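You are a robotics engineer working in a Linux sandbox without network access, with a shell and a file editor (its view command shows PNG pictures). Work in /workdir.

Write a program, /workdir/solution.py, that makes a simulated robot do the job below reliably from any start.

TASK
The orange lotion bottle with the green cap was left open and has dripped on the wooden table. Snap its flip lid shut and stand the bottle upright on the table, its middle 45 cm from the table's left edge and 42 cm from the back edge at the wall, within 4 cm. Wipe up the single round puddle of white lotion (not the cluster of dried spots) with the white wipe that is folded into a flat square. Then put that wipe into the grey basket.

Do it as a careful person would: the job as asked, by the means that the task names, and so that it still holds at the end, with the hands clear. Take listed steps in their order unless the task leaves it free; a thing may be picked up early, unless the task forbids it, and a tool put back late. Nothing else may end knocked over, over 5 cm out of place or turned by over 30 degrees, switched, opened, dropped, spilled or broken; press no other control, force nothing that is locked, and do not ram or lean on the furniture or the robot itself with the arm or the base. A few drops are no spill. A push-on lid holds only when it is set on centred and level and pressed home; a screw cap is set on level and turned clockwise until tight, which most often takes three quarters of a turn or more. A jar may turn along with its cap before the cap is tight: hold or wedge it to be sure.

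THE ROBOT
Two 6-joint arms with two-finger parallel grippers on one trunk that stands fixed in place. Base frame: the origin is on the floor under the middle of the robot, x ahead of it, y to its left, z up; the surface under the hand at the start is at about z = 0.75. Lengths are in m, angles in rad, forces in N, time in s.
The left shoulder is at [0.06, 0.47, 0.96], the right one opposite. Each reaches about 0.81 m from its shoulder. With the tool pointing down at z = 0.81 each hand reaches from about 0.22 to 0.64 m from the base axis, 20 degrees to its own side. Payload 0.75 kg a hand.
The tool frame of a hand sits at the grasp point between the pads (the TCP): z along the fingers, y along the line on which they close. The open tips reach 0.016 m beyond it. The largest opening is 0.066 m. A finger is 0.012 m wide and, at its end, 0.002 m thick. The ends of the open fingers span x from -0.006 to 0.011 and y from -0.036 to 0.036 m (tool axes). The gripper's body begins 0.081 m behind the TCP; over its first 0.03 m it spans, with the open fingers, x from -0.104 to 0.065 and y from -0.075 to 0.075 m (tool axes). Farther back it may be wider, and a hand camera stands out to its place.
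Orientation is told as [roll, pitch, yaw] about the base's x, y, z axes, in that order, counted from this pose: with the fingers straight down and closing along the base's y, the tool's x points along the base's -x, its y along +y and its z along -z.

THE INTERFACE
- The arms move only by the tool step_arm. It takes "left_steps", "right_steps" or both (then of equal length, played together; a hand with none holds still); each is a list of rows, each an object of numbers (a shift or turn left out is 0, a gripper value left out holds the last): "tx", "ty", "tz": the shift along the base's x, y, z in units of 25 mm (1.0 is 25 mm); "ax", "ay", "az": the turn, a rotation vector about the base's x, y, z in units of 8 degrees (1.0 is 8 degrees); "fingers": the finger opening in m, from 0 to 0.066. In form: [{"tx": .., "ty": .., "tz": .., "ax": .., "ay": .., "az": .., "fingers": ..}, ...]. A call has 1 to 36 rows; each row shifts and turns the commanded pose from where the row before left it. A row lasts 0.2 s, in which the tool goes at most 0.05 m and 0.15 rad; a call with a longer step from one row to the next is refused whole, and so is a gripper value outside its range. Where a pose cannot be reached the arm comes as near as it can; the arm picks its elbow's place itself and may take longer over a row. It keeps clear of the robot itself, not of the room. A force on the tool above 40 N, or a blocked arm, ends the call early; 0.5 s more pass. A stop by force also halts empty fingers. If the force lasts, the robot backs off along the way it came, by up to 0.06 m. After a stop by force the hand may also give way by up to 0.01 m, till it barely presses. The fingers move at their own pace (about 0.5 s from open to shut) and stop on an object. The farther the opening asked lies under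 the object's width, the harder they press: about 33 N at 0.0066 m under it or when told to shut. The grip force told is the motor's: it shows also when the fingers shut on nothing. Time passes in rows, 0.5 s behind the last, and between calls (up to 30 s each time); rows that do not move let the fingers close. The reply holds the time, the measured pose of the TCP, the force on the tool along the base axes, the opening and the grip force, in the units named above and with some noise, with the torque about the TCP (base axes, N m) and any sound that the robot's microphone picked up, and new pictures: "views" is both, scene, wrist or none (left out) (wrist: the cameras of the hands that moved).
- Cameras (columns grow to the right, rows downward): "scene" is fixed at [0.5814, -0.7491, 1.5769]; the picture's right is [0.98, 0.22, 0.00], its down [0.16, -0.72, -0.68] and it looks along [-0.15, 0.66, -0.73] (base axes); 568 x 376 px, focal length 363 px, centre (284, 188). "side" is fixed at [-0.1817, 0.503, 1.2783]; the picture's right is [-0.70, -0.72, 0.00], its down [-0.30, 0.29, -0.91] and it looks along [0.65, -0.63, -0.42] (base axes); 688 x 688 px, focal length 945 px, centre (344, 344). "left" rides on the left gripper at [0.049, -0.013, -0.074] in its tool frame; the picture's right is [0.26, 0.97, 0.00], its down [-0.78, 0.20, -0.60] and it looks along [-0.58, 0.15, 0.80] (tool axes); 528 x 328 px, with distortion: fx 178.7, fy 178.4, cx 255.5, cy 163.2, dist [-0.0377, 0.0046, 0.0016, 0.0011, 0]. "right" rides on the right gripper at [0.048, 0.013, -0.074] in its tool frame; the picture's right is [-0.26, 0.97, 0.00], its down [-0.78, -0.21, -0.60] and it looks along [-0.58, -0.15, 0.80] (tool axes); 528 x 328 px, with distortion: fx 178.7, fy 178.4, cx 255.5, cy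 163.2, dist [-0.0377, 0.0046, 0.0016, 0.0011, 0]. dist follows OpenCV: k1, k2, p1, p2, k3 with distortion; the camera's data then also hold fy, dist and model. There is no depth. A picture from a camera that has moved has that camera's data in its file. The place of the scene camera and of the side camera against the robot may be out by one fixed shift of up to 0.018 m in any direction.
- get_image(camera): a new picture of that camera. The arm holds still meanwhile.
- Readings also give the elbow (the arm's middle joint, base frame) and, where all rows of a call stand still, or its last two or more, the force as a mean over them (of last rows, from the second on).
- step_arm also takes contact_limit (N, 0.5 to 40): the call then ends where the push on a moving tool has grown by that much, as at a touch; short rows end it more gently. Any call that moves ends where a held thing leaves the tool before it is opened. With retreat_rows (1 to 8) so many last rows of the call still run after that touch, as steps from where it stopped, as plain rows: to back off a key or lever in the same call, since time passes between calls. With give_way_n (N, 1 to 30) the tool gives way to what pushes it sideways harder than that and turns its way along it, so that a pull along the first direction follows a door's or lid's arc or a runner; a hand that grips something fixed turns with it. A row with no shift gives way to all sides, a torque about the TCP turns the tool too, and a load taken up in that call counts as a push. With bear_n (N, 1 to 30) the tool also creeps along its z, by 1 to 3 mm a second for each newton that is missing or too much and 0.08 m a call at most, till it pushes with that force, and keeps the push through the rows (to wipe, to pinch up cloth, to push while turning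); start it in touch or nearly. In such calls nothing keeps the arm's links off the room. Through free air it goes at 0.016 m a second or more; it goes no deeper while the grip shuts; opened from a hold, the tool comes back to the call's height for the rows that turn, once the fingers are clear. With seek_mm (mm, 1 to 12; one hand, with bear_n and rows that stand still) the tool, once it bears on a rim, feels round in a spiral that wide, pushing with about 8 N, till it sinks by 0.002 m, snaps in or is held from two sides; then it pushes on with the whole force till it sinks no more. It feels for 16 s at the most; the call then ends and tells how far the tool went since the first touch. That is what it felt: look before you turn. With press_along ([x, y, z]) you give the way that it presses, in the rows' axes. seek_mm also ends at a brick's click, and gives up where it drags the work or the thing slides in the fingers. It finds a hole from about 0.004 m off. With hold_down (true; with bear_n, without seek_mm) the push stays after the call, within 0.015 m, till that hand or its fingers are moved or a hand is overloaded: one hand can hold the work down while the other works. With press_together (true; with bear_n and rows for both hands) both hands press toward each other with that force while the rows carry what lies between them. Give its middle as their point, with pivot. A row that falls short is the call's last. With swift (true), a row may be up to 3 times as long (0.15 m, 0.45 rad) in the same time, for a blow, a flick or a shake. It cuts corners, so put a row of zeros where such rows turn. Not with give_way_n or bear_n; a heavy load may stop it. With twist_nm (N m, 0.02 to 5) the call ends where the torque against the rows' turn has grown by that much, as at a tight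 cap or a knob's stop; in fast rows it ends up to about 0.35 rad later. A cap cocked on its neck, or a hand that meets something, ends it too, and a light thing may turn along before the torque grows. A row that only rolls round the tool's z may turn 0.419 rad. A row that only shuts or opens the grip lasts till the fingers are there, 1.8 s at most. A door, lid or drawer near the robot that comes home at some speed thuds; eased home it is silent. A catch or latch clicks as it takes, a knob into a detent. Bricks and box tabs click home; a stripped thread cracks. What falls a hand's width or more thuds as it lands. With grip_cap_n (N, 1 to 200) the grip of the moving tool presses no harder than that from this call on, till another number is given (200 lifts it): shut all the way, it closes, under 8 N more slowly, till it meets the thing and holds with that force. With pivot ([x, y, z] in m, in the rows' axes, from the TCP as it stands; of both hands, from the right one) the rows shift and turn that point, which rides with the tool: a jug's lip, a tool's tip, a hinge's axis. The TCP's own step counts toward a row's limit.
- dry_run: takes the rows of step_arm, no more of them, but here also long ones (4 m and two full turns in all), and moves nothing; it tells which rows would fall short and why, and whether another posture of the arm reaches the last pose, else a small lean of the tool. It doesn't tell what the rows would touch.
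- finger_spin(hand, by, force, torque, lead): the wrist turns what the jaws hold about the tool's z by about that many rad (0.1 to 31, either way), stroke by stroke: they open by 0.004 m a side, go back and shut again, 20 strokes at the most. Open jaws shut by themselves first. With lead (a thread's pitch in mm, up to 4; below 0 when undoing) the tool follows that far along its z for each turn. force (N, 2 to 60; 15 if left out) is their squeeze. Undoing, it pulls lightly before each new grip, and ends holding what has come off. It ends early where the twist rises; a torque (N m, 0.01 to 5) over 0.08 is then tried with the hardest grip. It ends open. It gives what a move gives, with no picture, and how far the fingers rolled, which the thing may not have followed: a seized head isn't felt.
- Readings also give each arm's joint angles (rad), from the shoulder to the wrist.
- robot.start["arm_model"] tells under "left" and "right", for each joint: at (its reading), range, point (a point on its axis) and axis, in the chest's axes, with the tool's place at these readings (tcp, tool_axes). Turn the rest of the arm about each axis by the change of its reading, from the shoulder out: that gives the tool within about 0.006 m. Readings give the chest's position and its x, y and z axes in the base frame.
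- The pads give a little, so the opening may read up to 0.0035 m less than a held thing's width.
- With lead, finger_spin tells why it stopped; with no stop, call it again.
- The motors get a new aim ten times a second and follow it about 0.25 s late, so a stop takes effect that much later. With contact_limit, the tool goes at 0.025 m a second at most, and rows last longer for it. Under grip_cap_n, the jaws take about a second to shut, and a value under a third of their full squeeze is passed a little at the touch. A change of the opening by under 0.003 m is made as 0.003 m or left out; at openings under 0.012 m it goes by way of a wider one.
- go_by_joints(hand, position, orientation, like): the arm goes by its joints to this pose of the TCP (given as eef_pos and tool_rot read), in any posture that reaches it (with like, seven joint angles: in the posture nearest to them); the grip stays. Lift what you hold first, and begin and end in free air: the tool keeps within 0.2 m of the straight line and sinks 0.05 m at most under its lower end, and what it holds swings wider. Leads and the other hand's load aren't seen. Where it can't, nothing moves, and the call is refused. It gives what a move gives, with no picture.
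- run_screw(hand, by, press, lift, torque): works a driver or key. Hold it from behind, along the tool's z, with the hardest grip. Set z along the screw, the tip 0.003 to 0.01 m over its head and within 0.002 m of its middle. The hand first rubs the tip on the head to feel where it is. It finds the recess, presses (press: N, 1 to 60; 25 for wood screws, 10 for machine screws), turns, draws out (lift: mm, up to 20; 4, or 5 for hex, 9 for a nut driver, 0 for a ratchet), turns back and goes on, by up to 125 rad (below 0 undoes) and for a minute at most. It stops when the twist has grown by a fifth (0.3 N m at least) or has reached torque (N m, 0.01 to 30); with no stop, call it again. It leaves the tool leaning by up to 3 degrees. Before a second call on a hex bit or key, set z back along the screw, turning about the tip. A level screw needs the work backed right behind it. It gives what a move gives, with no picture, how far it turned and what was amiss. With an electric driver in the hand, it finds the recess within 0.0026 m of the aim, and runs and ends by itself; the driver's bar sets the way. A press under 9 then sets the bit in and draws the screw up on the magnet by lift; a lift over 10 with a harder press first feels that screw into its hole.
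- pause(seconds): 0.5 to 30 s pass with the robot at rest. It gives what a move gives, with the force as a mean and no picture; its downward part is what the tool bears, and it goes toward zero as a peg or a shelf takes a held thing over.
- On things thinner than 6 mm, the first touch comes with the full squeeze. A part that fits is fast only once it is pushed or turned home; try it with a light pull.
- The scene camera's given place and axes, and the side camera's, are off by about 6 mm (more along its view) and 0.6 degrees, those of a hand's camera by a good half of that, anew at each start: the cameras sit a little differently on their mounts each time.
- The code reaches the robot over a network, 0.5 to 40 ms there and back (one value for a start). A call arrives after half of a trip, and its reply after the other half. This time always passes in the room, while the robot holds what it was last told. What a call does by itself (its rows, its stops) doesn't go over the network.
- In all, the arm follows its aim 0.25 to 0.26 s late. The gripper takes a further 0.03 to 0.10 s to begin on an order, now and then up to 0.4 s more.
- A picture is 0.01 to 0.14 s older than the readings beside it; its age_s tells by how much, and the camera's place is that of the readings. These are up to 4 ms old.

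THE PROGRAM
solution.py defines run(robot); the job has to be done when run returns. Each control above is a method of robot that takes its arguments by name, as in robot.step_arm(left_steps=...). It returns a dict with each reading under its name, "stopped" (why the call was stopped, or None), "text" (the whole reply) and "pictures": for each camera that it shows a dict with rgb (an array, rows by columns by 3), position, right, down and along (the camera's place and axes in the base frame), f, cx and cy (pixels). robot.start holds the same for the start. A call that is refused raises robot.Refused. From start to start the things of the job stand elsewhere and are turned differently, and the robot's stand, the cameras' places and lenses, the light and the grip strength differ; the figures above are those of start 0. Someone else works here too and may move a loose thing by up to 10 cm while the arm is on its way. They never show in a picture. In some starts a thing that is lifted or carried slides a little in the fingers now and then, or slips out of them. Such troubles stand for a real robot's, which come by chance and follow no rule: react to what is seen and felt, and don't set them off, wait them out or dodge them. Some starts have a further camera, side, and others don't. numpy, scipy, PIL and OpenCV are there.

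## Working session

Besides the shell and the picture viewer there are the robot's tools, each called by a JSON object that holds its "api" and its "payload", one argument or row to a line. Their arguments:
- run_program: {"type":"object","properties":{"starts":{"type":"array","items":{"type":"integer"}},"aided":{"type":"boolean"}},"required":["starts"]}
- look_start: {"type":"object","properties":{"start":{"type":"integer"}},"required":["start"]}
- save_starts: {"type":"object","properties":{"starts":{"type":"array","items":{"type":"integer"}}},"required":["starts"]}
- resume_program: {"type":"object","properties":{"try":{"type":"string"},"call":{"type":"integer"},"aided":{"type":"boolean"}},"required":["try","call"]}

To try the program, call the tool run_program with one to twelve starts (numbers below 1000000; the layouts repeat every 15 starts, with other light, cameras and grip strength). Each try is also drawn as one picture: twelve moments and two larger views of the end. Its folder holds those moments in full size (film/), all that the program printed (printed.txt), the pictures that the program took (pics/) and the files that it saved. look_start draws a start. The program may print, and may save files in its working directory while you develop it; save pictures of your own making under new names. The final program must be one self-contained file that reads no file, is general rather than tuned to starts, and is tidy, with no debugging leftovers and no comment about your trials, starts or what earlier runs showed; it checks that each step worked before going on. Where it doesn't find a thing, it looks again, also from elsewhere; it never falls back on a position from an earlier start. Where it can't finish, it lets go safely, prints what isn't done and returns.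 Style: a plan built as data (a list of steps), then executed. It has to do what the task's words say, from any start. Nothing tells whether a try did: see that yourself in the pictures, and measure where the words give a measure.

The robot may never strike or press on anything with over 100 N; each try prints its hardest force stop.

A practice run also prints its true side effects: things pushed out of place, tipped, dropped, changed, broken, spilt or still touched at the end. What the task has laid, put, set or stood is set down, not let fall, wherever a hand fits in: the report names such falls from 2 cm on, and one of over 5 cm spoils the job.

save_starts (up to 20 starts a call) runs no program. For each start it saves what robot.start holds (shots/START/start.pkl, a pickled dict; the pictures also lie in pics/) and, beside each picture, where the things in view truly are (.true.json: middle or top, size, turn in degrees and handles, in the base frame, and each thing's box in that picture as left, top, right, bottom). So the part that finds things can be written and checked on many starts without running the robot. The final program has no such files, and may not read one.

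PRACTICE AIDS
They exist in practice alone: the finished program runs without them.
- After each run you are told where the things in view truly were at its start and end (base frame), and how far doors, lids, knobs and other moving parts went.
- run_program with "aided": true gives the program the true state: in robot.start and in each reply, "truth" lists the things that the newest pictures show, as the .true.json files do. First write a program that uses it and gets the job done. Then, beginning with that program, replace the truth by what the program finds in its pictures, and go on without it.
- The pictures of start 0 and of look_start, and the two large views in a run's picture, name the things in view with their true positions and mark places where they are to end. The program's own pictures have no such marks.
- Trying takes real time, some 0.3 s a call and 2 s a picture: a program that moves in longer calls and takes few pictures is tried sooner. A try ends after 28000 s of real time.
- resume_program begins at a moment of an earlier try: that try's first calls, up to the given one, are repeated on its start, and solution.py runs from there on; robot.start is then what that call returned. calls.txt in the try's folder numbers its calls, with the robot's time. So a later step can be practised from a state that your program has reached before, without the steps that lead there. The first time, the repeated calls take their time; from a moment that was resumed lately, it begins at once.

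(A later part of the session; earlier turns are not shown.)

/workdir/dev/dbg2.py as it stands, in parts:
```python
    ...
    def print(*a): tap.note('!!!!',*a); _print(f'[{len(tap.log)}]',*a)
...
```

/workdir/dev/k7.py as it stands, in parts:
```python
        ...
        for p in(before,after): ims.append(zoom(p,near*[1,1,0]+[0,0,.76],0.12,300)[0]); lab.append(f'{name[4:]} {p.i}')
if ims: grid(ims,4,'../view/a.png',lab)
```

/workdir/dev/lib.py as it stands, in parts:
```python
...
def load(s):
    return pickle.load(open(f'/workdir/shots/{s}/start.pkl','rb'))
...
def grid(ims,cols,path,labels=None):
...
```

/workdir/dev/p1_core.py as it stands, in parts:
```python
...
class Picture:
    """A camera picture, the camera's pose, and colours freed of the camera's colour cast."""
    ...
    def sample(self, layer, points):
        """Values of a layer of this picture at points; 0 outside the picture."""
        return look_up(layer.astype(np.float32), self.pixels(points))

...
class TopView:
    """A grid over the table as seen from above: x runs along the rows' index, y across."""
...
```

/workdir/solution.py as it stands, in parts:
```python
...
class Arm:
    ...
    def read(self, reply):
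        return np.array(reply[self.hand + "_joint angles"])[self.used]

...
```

{"api": "run_program", "payload": {
  "starts": [300008,450009,600010,900011,750012,333343,987659]
}}

```text
start 300008: the program ran to its end; ended at 217 s after 126 calls; force stops 0; side effects: none; picture: runs/025_start300008/film.png
truly, at the start (base frame, m): hand lotion flip lid middle [0.482, 0.016, 0.891], turned to 100.0 degrees (shut 0.0, open 150.0); hand lotion bottle middle [0.494, 0.032, 0.809], turned 142.0 degrees; wooden table top [0.498, -0.18, 0.75], turned -90.0 degrees; folded wet wipe middle [0.339, -0.088, 0.752], its own corners [[0.306, -0.05, 0.75], [0.305, -0.05, 0.75], [0.306, -0.051, 0.751], [0.307, -0.05, 0.751]], 27% lying open; plastic basket middle [0.623, -0.259, 0.788], turned 77.0 degrees; hand lotion cap middle [0.494, 0.032, 0.868], turned 142.0 degrees; pack of wet wipes middle [0.666, -0.219, 0.759]; fresh wet wipe middle [0.666, -0.22, 0.76], its own corners [[0.735, -0.255, 0.76], [0.744, -0.219, 0.76], [0.597, -0.185, 0.76], [0.589, -0.222, 0.76]], 66% lying open; crumpled wet wipe middle [0.685, -0.342, 0.762], its own corners [[0.74, -0.394, 0.779], [0.726, -0.314, 0.753], [0.662, -0.282, 0.771], [0.65, -0.379, 0.753]], 54% lying open; elbow rub flip lid middle [0.751, 0.121, 0.893], turned to -0.0 degrees (shut 0.0, open 150.0); elbow rub cap middle [0.751, 0.121, 0.88], turned -94.0 degrees; night lotion flip lid middle [0.755, 0.199, 0.893], turned to -0.0 degrees (shut 0.0, open 150.0); night lotion cap middle [0.755, 0.2, 0.88], turned -86.0 degrees
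truly, at the end (base frame, m): hand lotion flip lid middle [0.575, -0.001, 0.88], turned to -0.0 degrees (shut 0.0, open 150.0); hand lotion bottle middle [0.575, -0.001, 0.809], turned 138.0 degrees; wooden table top [0.498, -0.18, 0.75], turned -90.0 degrees; folded wet wipe middle [0.5, -0.278, 0.757], its own corners [[0.496, -0.269, 0.753], [0.496, -0.261, 0.753], [0.497, -0.254, 0.753], [0.499, -0.253, 0.753]], 11% lying open; plastic basket middle [0.623, -0.259, 0.788], turned 77.0 degrees
truly, parts that move: hand lotion flip lid turns from 0 (shut) to 150 (open) degrees: 100 at the start, -0 to 100 on the way, -0 at the end; elbow rub flip lid turns from 0 (shut) to 150 (open) degrees: -0 at the start, -0 to -0 on the way, -0 at the end; night lotion flip lid turns from 0 (shut) to 150 (open) degrees: -0 at the start, -0 to -0 on the way, -0 at the end; foot talc flip lid turns from 0 (shut) to 150 (open) degrees: -0 at the start, -0 to -0 on the way, -0 at the end; aloe gel flip lid turns from 0 (shut) to 150 (open) degrees: -0 at the start, -0 to -0 on the way, -0 at the end; spray bottle trigger turns from 0 (shut) to 20 (open) degrees: -0 at the start, -0 to -0 on the way, -0 at the end
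All steps are done.

start 450009: the program ran to its end; ended at 224 s after 131 calls; force stops 0; side effects: none; picture: runs/025_start450009/film.png
truly, at the start (base frame, m): hand lotion flip lid middle [0.425, 0.15, 0.891], turned to 100.0 degrees (shut 0.0, open 150.0); hand lotion bottle middle [0.414, 0.133, 0.809], turned -34.0 degrees; wooden table top [0.498, -0.13, 0.75], turned -90.0 degrees; folded wet wipe middle [0.339, -0.038, 0.752], its own corners [[0.306, 0.0, 0.75], [0.305, 0.0, 0.75], [0.306, -0.001, 0.751], [0.307, 0.0, 0.751]], 27% lying open; plastic basket middle [0.565, -0.202, 0.788], turned -17.0 degrees; hand lotion cap middle [0.414, 0.133, 0.868], turned -34.0 degrees; crumpled wet wipe middle [0.478, -0.258, 0.762], its own corners [[0.422, -0.31, 0.779], [0.503, -0.301, 0.753], [0.539, -0.239, 0.771], [0.444, -0.221, 0.753]], 53% lying open
truly, at the end (base frame, m): hand lotion flip lid middle [0.563, 0.047, 0.88], turned to -0.0 degrees (shut 0.0, open 150.0); hand lotion bottle middle [0.563, 0.047, 0.809], turned -59.0 degrees; wooden table top [0.498, -0.13, 0.75], turned -90.0 degrees; folded wet wipe middle [0.518, -0.143, 0.757], its own corners [[0.512, -0.149, 0.753], [0.497, -0.145, 0.753], [0.499, -0.14, 0.753], [0.493, -0.129, 0.755]], 12% lying open; plastic basket middle [0.565, -0.202, 0.788], turned -17.0 degrees; crumpled wet wipe middle [0.478, -0.258, 0.762], its own corners [[0.422, -0.31, 0.779], [0.503, -0.301, 0.753], [0.539, -0.239, 0.771], [0.444, -0.221, 0.753]], 53% lying open; dish cloth middle [0.493, -0.592, 0.751], its own corners [[0.398, -0.493, 0.751], [0.393, -0.681, 0.751], [0.581, -0.688, 0.751], [0.587, -0.5, 0.751]], 100% lying open; fresh wet wipe middle [0.601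, -0.248, 0.76], its own corners [[0.561, -0.314, 0.76], [0.597, -0.325, 0.76], [0.64, -0.181, 0.76], [0.605, -0.171, 0.76]], 67% lying open; pack of wet wipes middle [0.602, -0.248, 0.759]
truly, parts that move: hand lotion flip lid turns from 0 (shut) to 150 (open) degrees: 100 at the start, -0 to 100 on the way, -0 at the end; foot talc flip lid turns from 0 (shut) to 150 (open) degrees: -0 at the start, -0 to -0 on the way, -0 at the end; night lotion flip lid turns from 0 (shut) to 150 (open) degrees: -0 at the start, -0 to -0 on the way, -0 at the end; elbow rub flip lid turns from 0 (shut) to 150 (open) degrees: -0 at the start, -0 to -0 on the way, -0 at the end
All steps are done.

start 600010: the program ran to its end; ended at 230 s after 132 calls; force stops 0; side effects: none; picture: runs/025_start600010/film.png
truly, at the start (base frame, m): hand lotion flip lid middle [0.299, 0.068, 0.891], turned to 100.0 degrees (shut 0.0, open 150.0); hand lotion bottle middle [0.319, 0.066, 0.809], turned 85.0 degrees; wooden table top [0.497, -0.13, 0.75], turned -90.0 degrees; folded wet wipe middle [0.339, -0.038, 0.752], its own corners [[0.306, 0.0, 0.75], [0.305, 0.0, 0.75], [0.306, -0.001, 0.751], [0.307, -0.001, 0.751]], 27% lying open; plastic basket middle [0.506, -0.286, 0.788], turned -175.0 degrees; hand lotion cap middle [0.319, 0.066, 0.868], turned 85.0 degrees; fresh wet wipe middle [0.455, -0.257, 0.76], its own corners [[0.467, -0.181, 0.76], [0.43, -0.184, 0.76], [0.444, -0.334, 0.76], [0.481, -0.33, 0.76]], 66% lying open; pack of wet wipes middle [0.454, -0.258, 0.759]; crumpled wet wipe middle [0.566, -0.201, 0.762], its own corners [[0.598, -0.132, 0.779], [0.525, -0.171, 0.753], [0.516, -0.242, 0.771], [0.611, -0.222, 0.753]],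 54% lying open; elbow rub flip lid middle [0.751, 0.171, 0.893], turned to -0.0 degrees (shut 0.0, open 150.0); elbow rub cap middle [0.751, 0.171, 0.88], turned -94.0 degrees
truly, at the end (base frame, m): hand lotion flip lid middle [0.581, 0.045, 0.88], turned to -0.0 degrees (shut 0.0, open 150.0); hand lotion bottle middle [0.581, 0.045, 0.809], turned 121.0 degrees; wooden table top [0.497, -0.13, 0.75], turned -90.0 degrees; folded wet wipe middle [0.578, -0.39, 0.757], its own corners [[0.572, -0.384, 0.753], [0.571, -0.379, 0.753], [0.572, -0.368, 0.753], [0.577, -0.366, 0.753]], 10% lying open; plastic basket middle [0.506, -0.286, 0.788], turned -175.0 degrees; fresh wet wipe middle [0.455, -0.257, 0.76], its own corners [[0.467, -0.181, 0.76], [0.43, -0.184, 0.76], [0.444, -0.334, 0.76], [0.481, -0.33, 0.76]], 66% lying open; pack of wet wipes middle [0.454, -0.258, 0.759]; dish cloth middle [0.493, -0.592, 0.751], its own corners [[0.398, -0.493, 0.751], [0.393, -0.681, 0.751], [0.581, -0.688, 0.751], [0.587, -0.5, 0.751]], 100% lying open; crumpled wet wipe middle [0.566, -0.201, 0.762], its own corners [[0.598, -0.132, 0.779], [0.525, -0.171, 0.753], [0.516, -0.242, 0.771], [0.611, -0.222, 0.753]], 54% lying open
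truly, parts that move: hand lotion flip lid turns from 0 (shut) to 150 (open) degrees: 100 at the start, -0 to 100 on the way, -0 at the end; elbow rub flip lid turns from 0 (shut) to 150 (open) degrees: -0 at the start, -0 to -0 on the way, -0 at the end; night lotion flip lid turns from 0 (shut) to 150 (open) degrees: -0 at the start, -0 to -0 on the way, -0 at the end; foot talc flip lid turns from 0 (shut) to 150 (open) degrees: -0 at the start, -0 to -0 on the way, -0 at the end; aloe gel flip lid turns from 0 (shut) to 150 (open) degrees: -0 at the start, -0 to -0 on the way, -0 at the end; spray bottle trigger turns from 0 (shut) to 20 (open) degrees: -0 at the start, -0 to -0 on the way, -0 at the end; foot balm flip lid turns from 0 (shut) to 150 (open) degrees: -0 at the start, -0 to -0 on the way, -0 at the end; cool talc flip lid turns from 0 (shut) to 150 (open) degrees: -0 at the start, -0 to -0 on the way, -0 at the end
All steps are done.

start 900011: the program ran to its end; ended at 232 s after 126 calls; force stops 0; side effects: none; picture: runs/025_start900011/film.png
truly, at the start (base frame, m): hand lotion flip lid middle [0.458, 0.171, 0.891], turned to 100.0 degrees (shut 0.0, open 150.0); hand lotion bottle middle [0.476, 0.179, 0.809], turned 115.0 degrees; wooden table top [0.498, -0.08, 0.75], turned -90.0 degrees; folded wet wipe middle [0.339, 0.012, 0.752], its own corners [[0.306, 0.05, 0.75], [0.305, 0.05, 0.75], [0.306, 0.049, 0.751], [0.307, 0.05, 0.751]], 27% lying open; plastic basket middle [0.545, -0.179, 0.788], turned -11.0 degrees; hand lotion cap middle [0.476, 0.179, 0.868], turned 115.0 degrees; crumpled wet wipe middle [0.464, -0.244, 0.762], its own corners [[0.414, -0.302, 0.779], [0.494, -0.284, 0.753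], [0.523, -0.218, 0.772], [0.426, -0.211, 0.753]], 55% lying open; elbow rub flip lid middle [0.751, 0.221, 0.893], turned to -0.0 degrees (shut 0.0, open 150.0); night lotion flip lid middle [0.755, 0.299, 0.893], turned to -0.0 degrees (shut 0.0, open 150.0); elbow rub cap middle [0.751, 0.221, 0.88], turned -94.0 degrees; night lotion cap middle [0.755, 0.3, 0.88], turned -86.0 degrees; pack of wet wipes middle [0.587, -0.221, 0.759]; fresh wet wipe middle [0.586, -0.221, 0.76], its own corners [[0.554, -0.291, 0.76], [0.59, -0.298, 0.76], [0.618, -0.15, 0.76], [0.581, -0.144, 0.76]], 66% lying open; elbow rub bottle middle [0.751, 0.221, 0.815], turned -94.0 degrees; night lotion bottle middle [0.755, 0.3, 0.815], turned -86.0 degrees; foot talc flip lid middle [0.774, 0.066, 0.862], turned to -0.0 degrees (shut 0.0, open 150.0)
truly, at the end (base frame, m): hand lotion flip lid middle [0.575, 0.096, 0.88], turned to -0.0 degrees (shut 0.0, open 150.0); hand lotion bottle middle [0.575, 0.096, 0.809], turned 124.0 degrees; wooden table top [0.498, -0.08, 0.75], turned -90.0 degrees; folded wet wipe middle [0.503, -0.118, 0.758], its own corners [[0.493, -0.133, 0.753], [0.487, -0.121, 0.753], [0.482, -0.117, 0.753], [0.484, -0.098, 0.753]], 12% lying open; plastic basket middle [0.545, -0.179, 0.788], turned -11.0 degrees; crumpled wet wipe middle [0.464, -0.244, 0.762], its own corners [[0.414, -0.302, 0.779], [0.494, -0.284, 0.753], [0.523, -0.218, 0.772], [0.426, -0.211, 0.753]], 55% lying open; dish cloth middle [0.493, -0.542, 0.751], its own corners [[0.398, -0.443, 0.751], [0.393, -0.631, 0.751], [0.581, -0.638, 0.751], [0.587, -0.45, 0.751]], 100% lying open; spray bottle trigger middle [0.627, -0.596, 0.975], turned to -0.0 degrees (shut 0.0, open 20.0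); fresh wet wipe middle [0.586, -0.221, 0.76], its own corners [[0.554, -0.291, 0.76], [0.59, -0.298, 0.76], [0.618, -0.15, 0.76], [0.581, -0.144, 0.76]], 66% lying open; pack of wet wipes middle [0.587, -0.221, 0.759]
truly, parts that move: hand lotion flip lid turns from 0 (shut) to 150 (open) degrees: 100 at the start, -0 to 100 on the way, -0 at the end; elbow rub flip lid turns from 0 (shut) to 150 (open) degrees: -0 at the start, -0 to -0 on the way, -0 at the end; night lotion flip lid turns from 0 (shut) to 150 (open) degrees: -0 at the start, -0 to -0 on the way, -0 at the end; foot talc flip lid turns from 0 (shut) to 150 (open) degrees: -0 at the start, -0 to -0 on the way, -0 at the end; spray bottle trigger turns from 0 (shut) to 20 (open) degrees: -0 at the start, -0 to -0 on the way, -0 at the end
All steps are done.

start 750012: the program ran to its end; ended at 231 s after 136 calls; force stops 0; side effects: none; picture: runs/025_start750012/film.png
truly, at the start (base frame, m): hand lotion flip lid middle [0.514, 0.132, 0.891], turned to 100.0 degrees (shut 0.0, open 150.0); hand lotion bottle middle [0.515, 0.112, 0.809], turned 3.0 degrees; wooden table top [0.497, -0.13, 0.75], turned -90.0 degrees; folded wet wipe middle [0.339, -0.038, 0.752], its own corners [[0.306, 0.0, 0.75], [0.305, 0.0, 0.75], [0.306, -0.001, 0.751], [0.307, -0.001, 0.751]], 27% lying open; plastic basket middle [0.63, -0.226, 0.788], turned 101.0 degrees; hand lotion cap middle [0.515, 0.112, 0.868], turned 3.0 degrees; pack of wet wipes middle [0.653, -0.172, 0.759]; fresh wet wipe middle [0.654, -0.173, 0.76], its own corners [[0.731, -0.177, 0.76], [0.724, -0.14, 0.76], [0.577, -0.169, 0.76], [0.584, -0.206, 0.76]], 66% lying open; crumpled wet wipe middle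 [0.72, -0.277, 0.762], its own corners [[0.792, -0.303, 0.779], [0.747, -0.235, 0.753], [0.674, -0.231, 0.771], [0.704, -0.324, 0.753]], 54% lying open
truly, at the end (base frame, m): hand lotion flip lid middle [0.573, 0.048, 0.88], turned to -0.0 degrees (shut 0.0, open 150.0); hand lotion bottle middle [0.573, 0.048, 0.809], turned -59.0 degrees; wooden table top [0.497, -0.13, 0.75], turned -90.0 degrees; folded wet wipe middle [0.53, -0.289, 0.757], its own corners [[0.514, -0.296, 0.753], [0.518, -0.276, 0.753], [0.524, -0.27, 0.753], [0.529, -0.263, 0.753]], 11% lying open; plastic basket middle [0.63, -0.226, 0.788], turned 101.0 degrees; dish cloth middle [0.493, -0.592, 0.751], its own corners [[0.398, -0.493, 0.751], [0.393, -0.681, 0.751], [0.581, -0.688, 0.751], [0.587, -0.5, 0.751]], 100% lying open
truly, parts that move: hand lotion flip lid turns from 0 (shut) to 150 (open) degrees: 100 at the start, -0 to 100 on the way, -0 at the end; foot talc flip lid turns from 0 (shut) to 150 (open) degrees: -0 at the start, -0 to -0 on the way, -0 at the end; night lotion flip lid turns from 0 (shut) to 150 (open) degrees: -0 at the start, -0 to -0 on the way, -0 at the end; elbow rub flip lid turns from 0 (shut) to 150 (open) degrees: -0 at the start, -0 to -0 on the way, -0 at the end; aloe gel flip lid turns from 0 (shut) to 150 (open) degrees: -0 at the start, -0 to -0 on the way, -0 at the end; spray bottle trigger turns from 0 (shut) to 20 (open) degrees: -0 at the start, -0 to -0 on the way, -0 at the end
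All steps are done.

start 333343: the program ran to its end; ended at 235 s after 138 calls; force stops 0; side effects: none; picture: runs/025_start333343/film.png
truly, at the start (base frame, m): hand lotion flip lid middle [0.388, 0.203, 0.891], turned to 100.0 degrees (shut 0.0, open 150.0); hand lotion bottle middle [0.368, 0.2, 0.809], turned -82.0 degrees; wooden table top [0.497, -0.08, 0.75], turned -90.0 degrees; folded wet wipe middle [0.339, 0.012, 0.752], its own corners [[0.306, 0.05, 0.75], [0.305, 0.05, 0.75], [0.306, 0.049, 0.751], [0.307, 0.049, 0.751]], 27% lying open; plastic basket middle [0.687, -0.125, 0.788], turned 93.0 degrees; hand lotion cap middle [0.368, 0.2, 0.868], turned -82.0 degrees
truly, at the end (base frame, m): hand lotion flip lid middle [0.576, 0.099, 0.88], turned to -0.0 degrees (shut 0.0, open 150.0); hand lotion bottle middle [0.576, 0.1, 0.809], turned -57.0 degrees; wooden table top [0.497, -0.08, 0.75], turned -90.0 degrees; folded wet wipe middle [0.608, -0.165, 0.758], its own corners [[0.594, -0.168, 0.753], [0.591, -0.162, 0.753], [0.595, -0.156, 0.753], [0.599, -0.142, 0.763]], 10% lying open; plastic basket middle [0.687, -0.125, 0.788], turned 93.0 degrees; dish cloth middle [0.493, -0.542, 0.751], its own corners [[0.398, -0.443, 0.751], [0.393, -0.631, 0.751], [0.581, -0.638, 0.751], [0.587, -0.45, 0.751]], 100% lying open; spray bottle trigger middle [0.627, -0.596, 0.975], turned to -0.0 degrees (shut 0.0, open 20.0)
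truly, parts that move: hand lotion flip lid turns from 0 (shut) to 150 (open) degrees: 100 at the start, -0 to 100 on the way, -0 at the end; spray bottle trigger turns from 0 (shut) to 20 (open) degrees: -0 at the start, -0 to -0 on the way, -0 at the end; elbow rub flip lid turns from 0 (shut) to 150 (open) degrees: -0 at the start, -0 to -0 on the way, -0 at the end; night lotion flip lid turns from 0 (shut) to 150 (open) degrees: -0 at the start, -0 to -0 on the way, -0 at the end; foot talc flip lid turns from 0 (shut) to 150 (open) degrees: -0 at the start, -0 to -0 on the way, -0 at the end; aloe gel flip lid turns from 0 (shut) to 150 (open) degrees: -0 at the start, -0 to -0 on the way, -0 at the end
All steps are done.

start 987659: the program ran to its end; ended at 237 s after 135 calls; force stops 0; side effects: none; picture: runs/025_start987659/film.png
truly, at the start (base frame, m): hand lotion flip lid middle [0.386, 0.166, 0.891], turned to 100.0 degrees (shut 0.0, open 150.0); hand lotion bottle middle [0.37, 0.154, 0.809], turned -54.0 degrees; wooden table top [0.498, -0.08, 0.75], turned -90.0 degrees; folded wet wipe middle [0.339, 0.012, 0.752], its own corners [[0.306, 0.05, 0.75], [0.305, 0.05, 0.75], [0.306, 0.049, 0.751], [0.307, 0.05, 0.751]], 27% lying open; plastic basket middle [0.68, -0.225, 0.788], turned 53.0 degrees; hand lotion cap middle [0.37, 0.154, 0.868], turned -54.0 degrees
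truly, at the end (base frame, m): hand lotion flip lid middle [0.574, 0.095, 0.88], turned to -0.0 degrees (shut 0.0, open 150.0); hand lotion bottle middle [0.574, 0.096, 0.809], turned -53.0 degrees; wooden table top [0.498, -0.08, 0.75], turned -90.0 degrees; folded wet wipe middle [0.56, -0.205, 0.756], its own corners [[0.56, -0.203, 0.753], [0.545, -0.198, 0.753], [0.545, -0.191, 0.753], [0.541, -0.187, 0.753]], 11% lying open; plastic basket middle [0.68, -0.225, 0.788], turned 53.0 degrees; dish cloth middle [0.493, -0.542, 0.751], its own corners [[0.398, -0.443, 0.751], [0.393, -0.631, 0.751], [0.581, -0.638, 0.751], [0.587, -0.45, 0.751]], 100% lying open; spray bottle trigger middle [0.627, -0.596, 0.975], turned to -0.0 degrees (shut 0.0, open 20.0)
truly, parts that move: hand lotion flip lid turns from 0 (shut) to 150 (open) degrees: 100 at the start, -0 to 100 on the way, -0 at the end; spray bottle trigger turns from 0 (shut) to 20 (open) degrees: -0 at the start, -0 to -0 on the way, -0 at the end; elbow rub flip lid turns from 0 (shut) to 150 (open) degrees: -0 at the start, -0 to -0 on the way, -0 at the end; night lotion flip lid turns from 0 (shut) to 150 (open) degrees: -0 at the start, -0 to -0 on the way, -0 at the end; foot talc flip lid turns from 0 (shut) to 150 (open) degrees: -0 at the start, -0 to -0 on the way, -0 at the end; aloe gel flip lid turns from 0 (shut) to 150 (open) degrees: -0 at the start, -0 to -0 on the way, -0 at the end
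All steps are done.
```

```bash
cd /workdir/runs; ls 024_start300/pics | grep -v json | tr '\n' ' '; ls 024_start300/film; cat 024_start300/pics/$(ls 024_start300/pics | grep json | tail -1) | head -c 600; cmp 024_start300/solution.py ../solution.py && echo same
```

```text
000_left.png 000_right.png 000_scene.png 000_side.png 002_right.png 004_right.png 007_right.png 010_right.png 013_right.png 016_left.png 018_left.png 021_left.png 023_left.png 026_left.png 028_left.png 029_scene.png 035_left.png 035_scene.png 037_left.png 037_scene.png 054_right.png 058_right.png 086_left.png 086_scene.png 092_right.png 092_scene.png 123_right.png 126_right.png 130_right.png 130_scene.png 141_scene.png 145_left.png 147_left.png 149_left.png 152_left.png 154_left.png 156_left.png 157_scene.png 00_0s.png
01_18s.png
02_32s.png
03_63s.png
04_81s.png
05_97s.png
06_111s.png
07_130s.png
08_156s.png
09_198s.png
10_213s.png
11_231s.png
{"position": [0.6486, -0.8102, 1.4821], "right": [0.9586, 0.2848, 0.0], "down": [0.1849, -0.6223, -0.7607], "along": [-0.2166, 0.7292, -0.6491], "f": 369.4, "cx": 284.0, "cy": 188.0, "age_s": 0.079}same
```

```bash
cd /workdir/dev; cat > k9.py <<'E'
from rl import *
import json
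t=[x for x in json.load(open(glob.glob('/workdir/shots/0/**/*scene.true.json',recursive=True)[0])) ]
t=t if isinstance(t[0],dict) else json.load(open(glob.glob('/workdir/shots/0/**/*scene.true.json',recursive=True)[0]))['things']
print([x for x in t if x['name']=='wooden table'])
END={300:(-.08,.576,.099),4516:(-.13,.566,.046),9002:(-.13,.574,.049),15003:(-.18,.559,.014),27004:(-.08,.563,.108),60005:(-.18,.576,.009),90006:(-.13,.565,.049),150007:(-.08,.572,.101),300008:(-.18,.575,-.001),450009:(-.13,.563,.047),600010:(-.13,.581,.045),900011:(-.08,.575,.096),750012:(-.13,.573,.048),333343:(-.08,.576,.1),987659:(-.08,.574,.096)}
ims=[];lab=[]
for s,(ty,x,y) in END.items():
    d=glob.glob(f'/workdir/runs/02[45]_start{s}')[0]+'/pics/'; fs=sorted(os.listdir(d))
    rights=[f[:-4] for f in fs if f.endswith('right.png')]; both=[r for r in rights if r.replace('right','scene')+'.png' in fs and r[:3]!='000']
    chk=[r for r in rights if both[0]<r<both[-1]]
    c=np.array([0.28,ty-0.047]); V=TopView(c-0.07,c+0.07,0.0008)
    for r in [rights[2]]+chk[-2:]:
        j=json.load(open(d+r+'.json')); j['rgb']=cv2.imread(d+r+'.png')[...,::-1].copy(); p=Picture('right',j)
        im=np.dstack([p.sample(p.rgb[...,k],V.points) for k in range(3)]).astype(np.uint8)[::-1,::-1]
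        ims.append(np.ascontiguousarray(im)); lab.append(f'{s} {r[:3]}')
    print(s,len(chk),'off %.1f cm'%(100*np.hypot(x-0.578,y-ty-0.18)),end=' | ')
grid(ims,9,'../view/a.png',lab)
E
python k9.py
```

```text
[{'name': 'wooden table', 'top': [0.498, -0.08, 0.75], 'size': [1.24, 0.725], 'yaw': -90.0}]
300 2 off 0.2 cm | 4516 2 off 1.3 cm | 9002 2 off 0.4 cm | 15003 2 off 2.4 cm | 27004 2 off 1.7 cm | 60005 2 off 0.9 cm | 90006 2 off 1.3 cm | 150007 2 off 0.6 cm | 300008 2 off 0.3 cm | 450009 2 off 1.5 cm | 600010 2 off 0.6 cm | 900011 2 off 0.5 cm | 750012 2 off 0.5 cm | 333343 2 off 0.2 cm | 987659 2 off 0.6 cm | 
```

View /workdir/view/a.png

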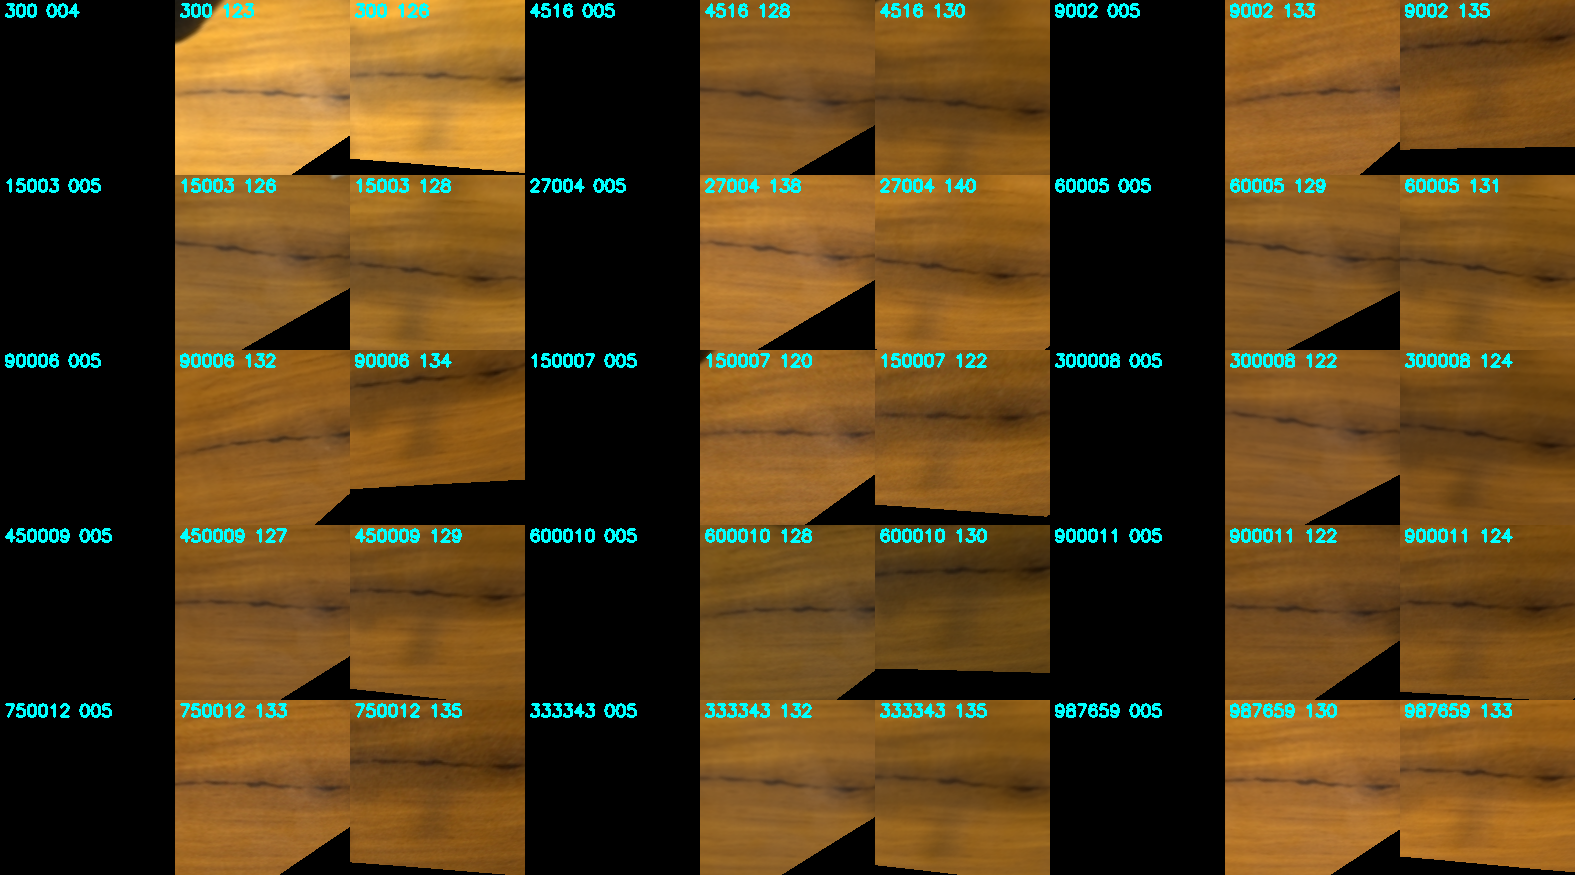

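View /workdir/runs/024_start15003/film.png

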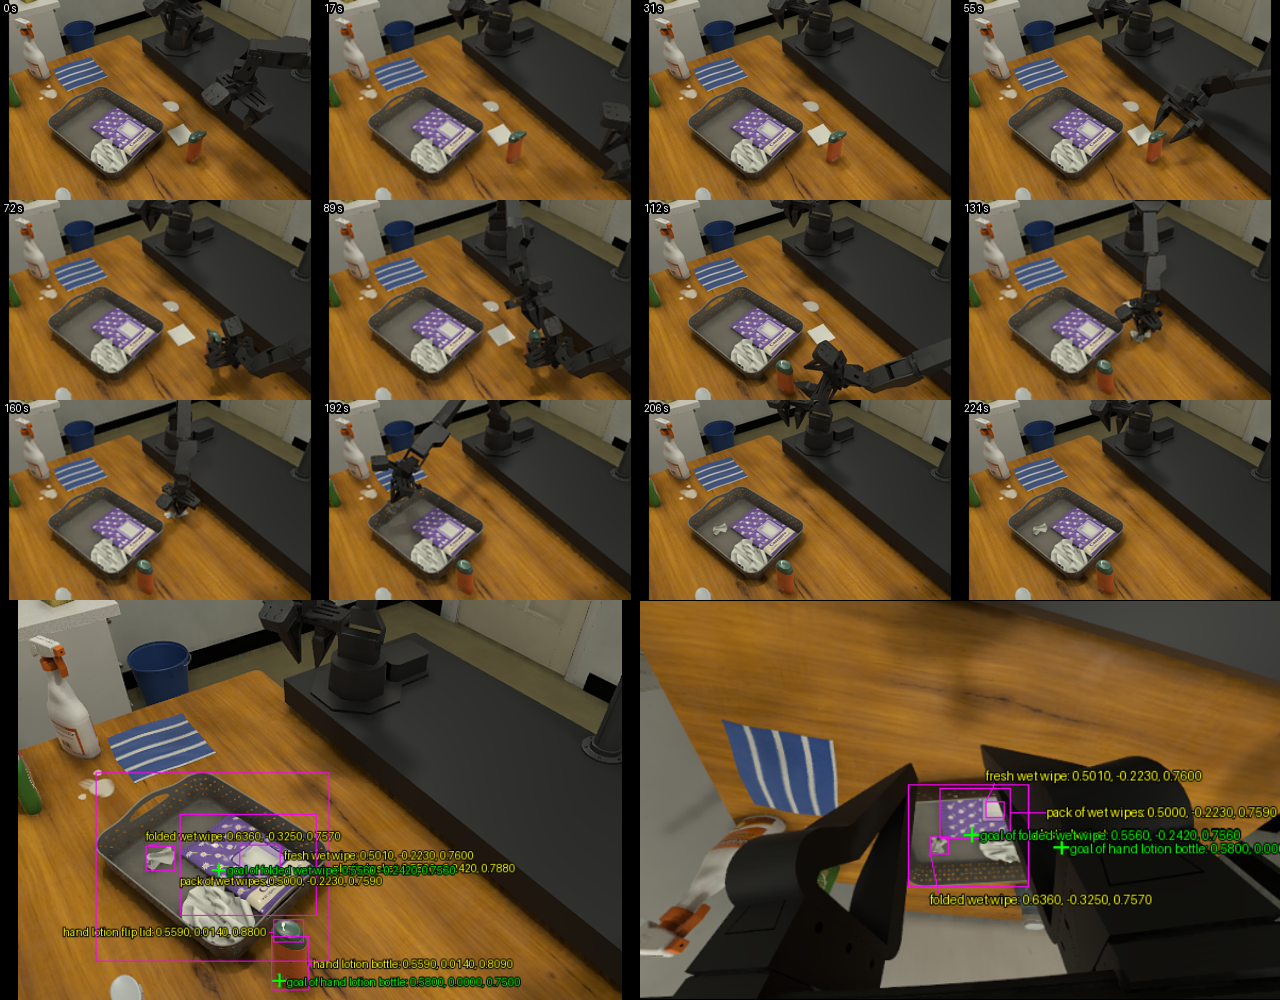

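```bash
cd /workdir && ls -l solution.py && python3 -c "import ast;ast.parse(open('solution.py').read());print('parses')" && wc -l solution.py && grep -nE "open\(|truth|pickle|imread|imwrite|np\.load|np\.save" solution.py; ls -ld --time-style=full-iso solution.py runs/024_* runs/025_* | head -30; for f in $(find runs/024_* runs/025_* -name 'solution*.py' 2>/dev/null); do cmp solution.py $f && echo same $f; done
```

```text
-rw-r--r-- 1 agent agent 67247 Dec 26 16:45 solution.py
parses
1454 solution.py
drwxr-xr-x 4 agent agent  4096 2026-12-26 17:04:36.330082571 +0000 runs/024_start150007
drwxr-xr-x 4 agent agent  4096 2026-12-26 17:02:37.874077575 +0000 runs/024_start15003
drwxr-xr-x 4 agent agent  4096 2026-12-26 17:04:49.922083144 +0000 runs/024_start27004
drwxr-xr-x 4 agent agent  4096 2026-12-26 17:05:41.790085332 +0000 runs/024_start300
drwxr-xr-x 4 agent agent  4096 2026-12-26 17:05:38.850085208 +0000 runs/024_start4516
drwxr-xr-x 4 agent agent  4096 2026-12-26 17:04:59.578083551 +0000 runs/024_start60005
drwxr-xr-x 4 agent agent  4096 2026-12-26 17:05:05.878083817 +0000 runs/024_start90006
drwxr-xr-x 4 agent agent  4096 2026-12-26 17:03:41.210080246 +0000 runs/024_start9002
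drwxr-xr-x 4 agent agent  4096 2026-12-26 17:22:12.406127114 +0000 runs/025_start300008
drwxr-xr-x 4 agent agent  4096 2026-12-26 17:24:08.874132027 +0000 runs/025_start333343
drwxr-xr-x 4 agent agent  4096 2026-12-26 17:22:20.718127465 +0000 runs/025_start450009
drwxr-xr-x 4 agent agent  4096 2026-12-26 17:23:23.814130126 +0000 runs/025_start600010
drwxr-xr-x 4 agent agent  4096 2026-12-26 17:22:31.258127909 +0000 runs/025_start750012
drwxr-xr-x 4 agent agent  4096 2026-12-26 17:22:17.618127334 +0000 runs/025_start900011
drwxr-xr-x 4 agent agent  4096 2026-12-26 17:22:47.914128612 +0000 runs/025_start987659
-rw-r--r-- 1 agent agent 67247 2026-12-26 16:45:30.147189039 +0000 solution.py
same runs/024_start150007/solution.py
same runs/024_start15003/solution.py
same runs/024_start27004/solution.py
same runs/024_start300/solution.py
same runs/024_start4516/solution.py
same runs/024_start60005/solution.py
same runs/024_start90006/solution.py
same runs/024_start9002/solution.py
same runs/025_start300008/solution.py
same runs/025_start333343/solution.py
same runs/025_start450009/solution.py
same runs/025_start600010/solution.py
same runs/025_start750012/solution.py
same runs/025_start900011/solution.py
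same runs/025_start987659/solution.py
```

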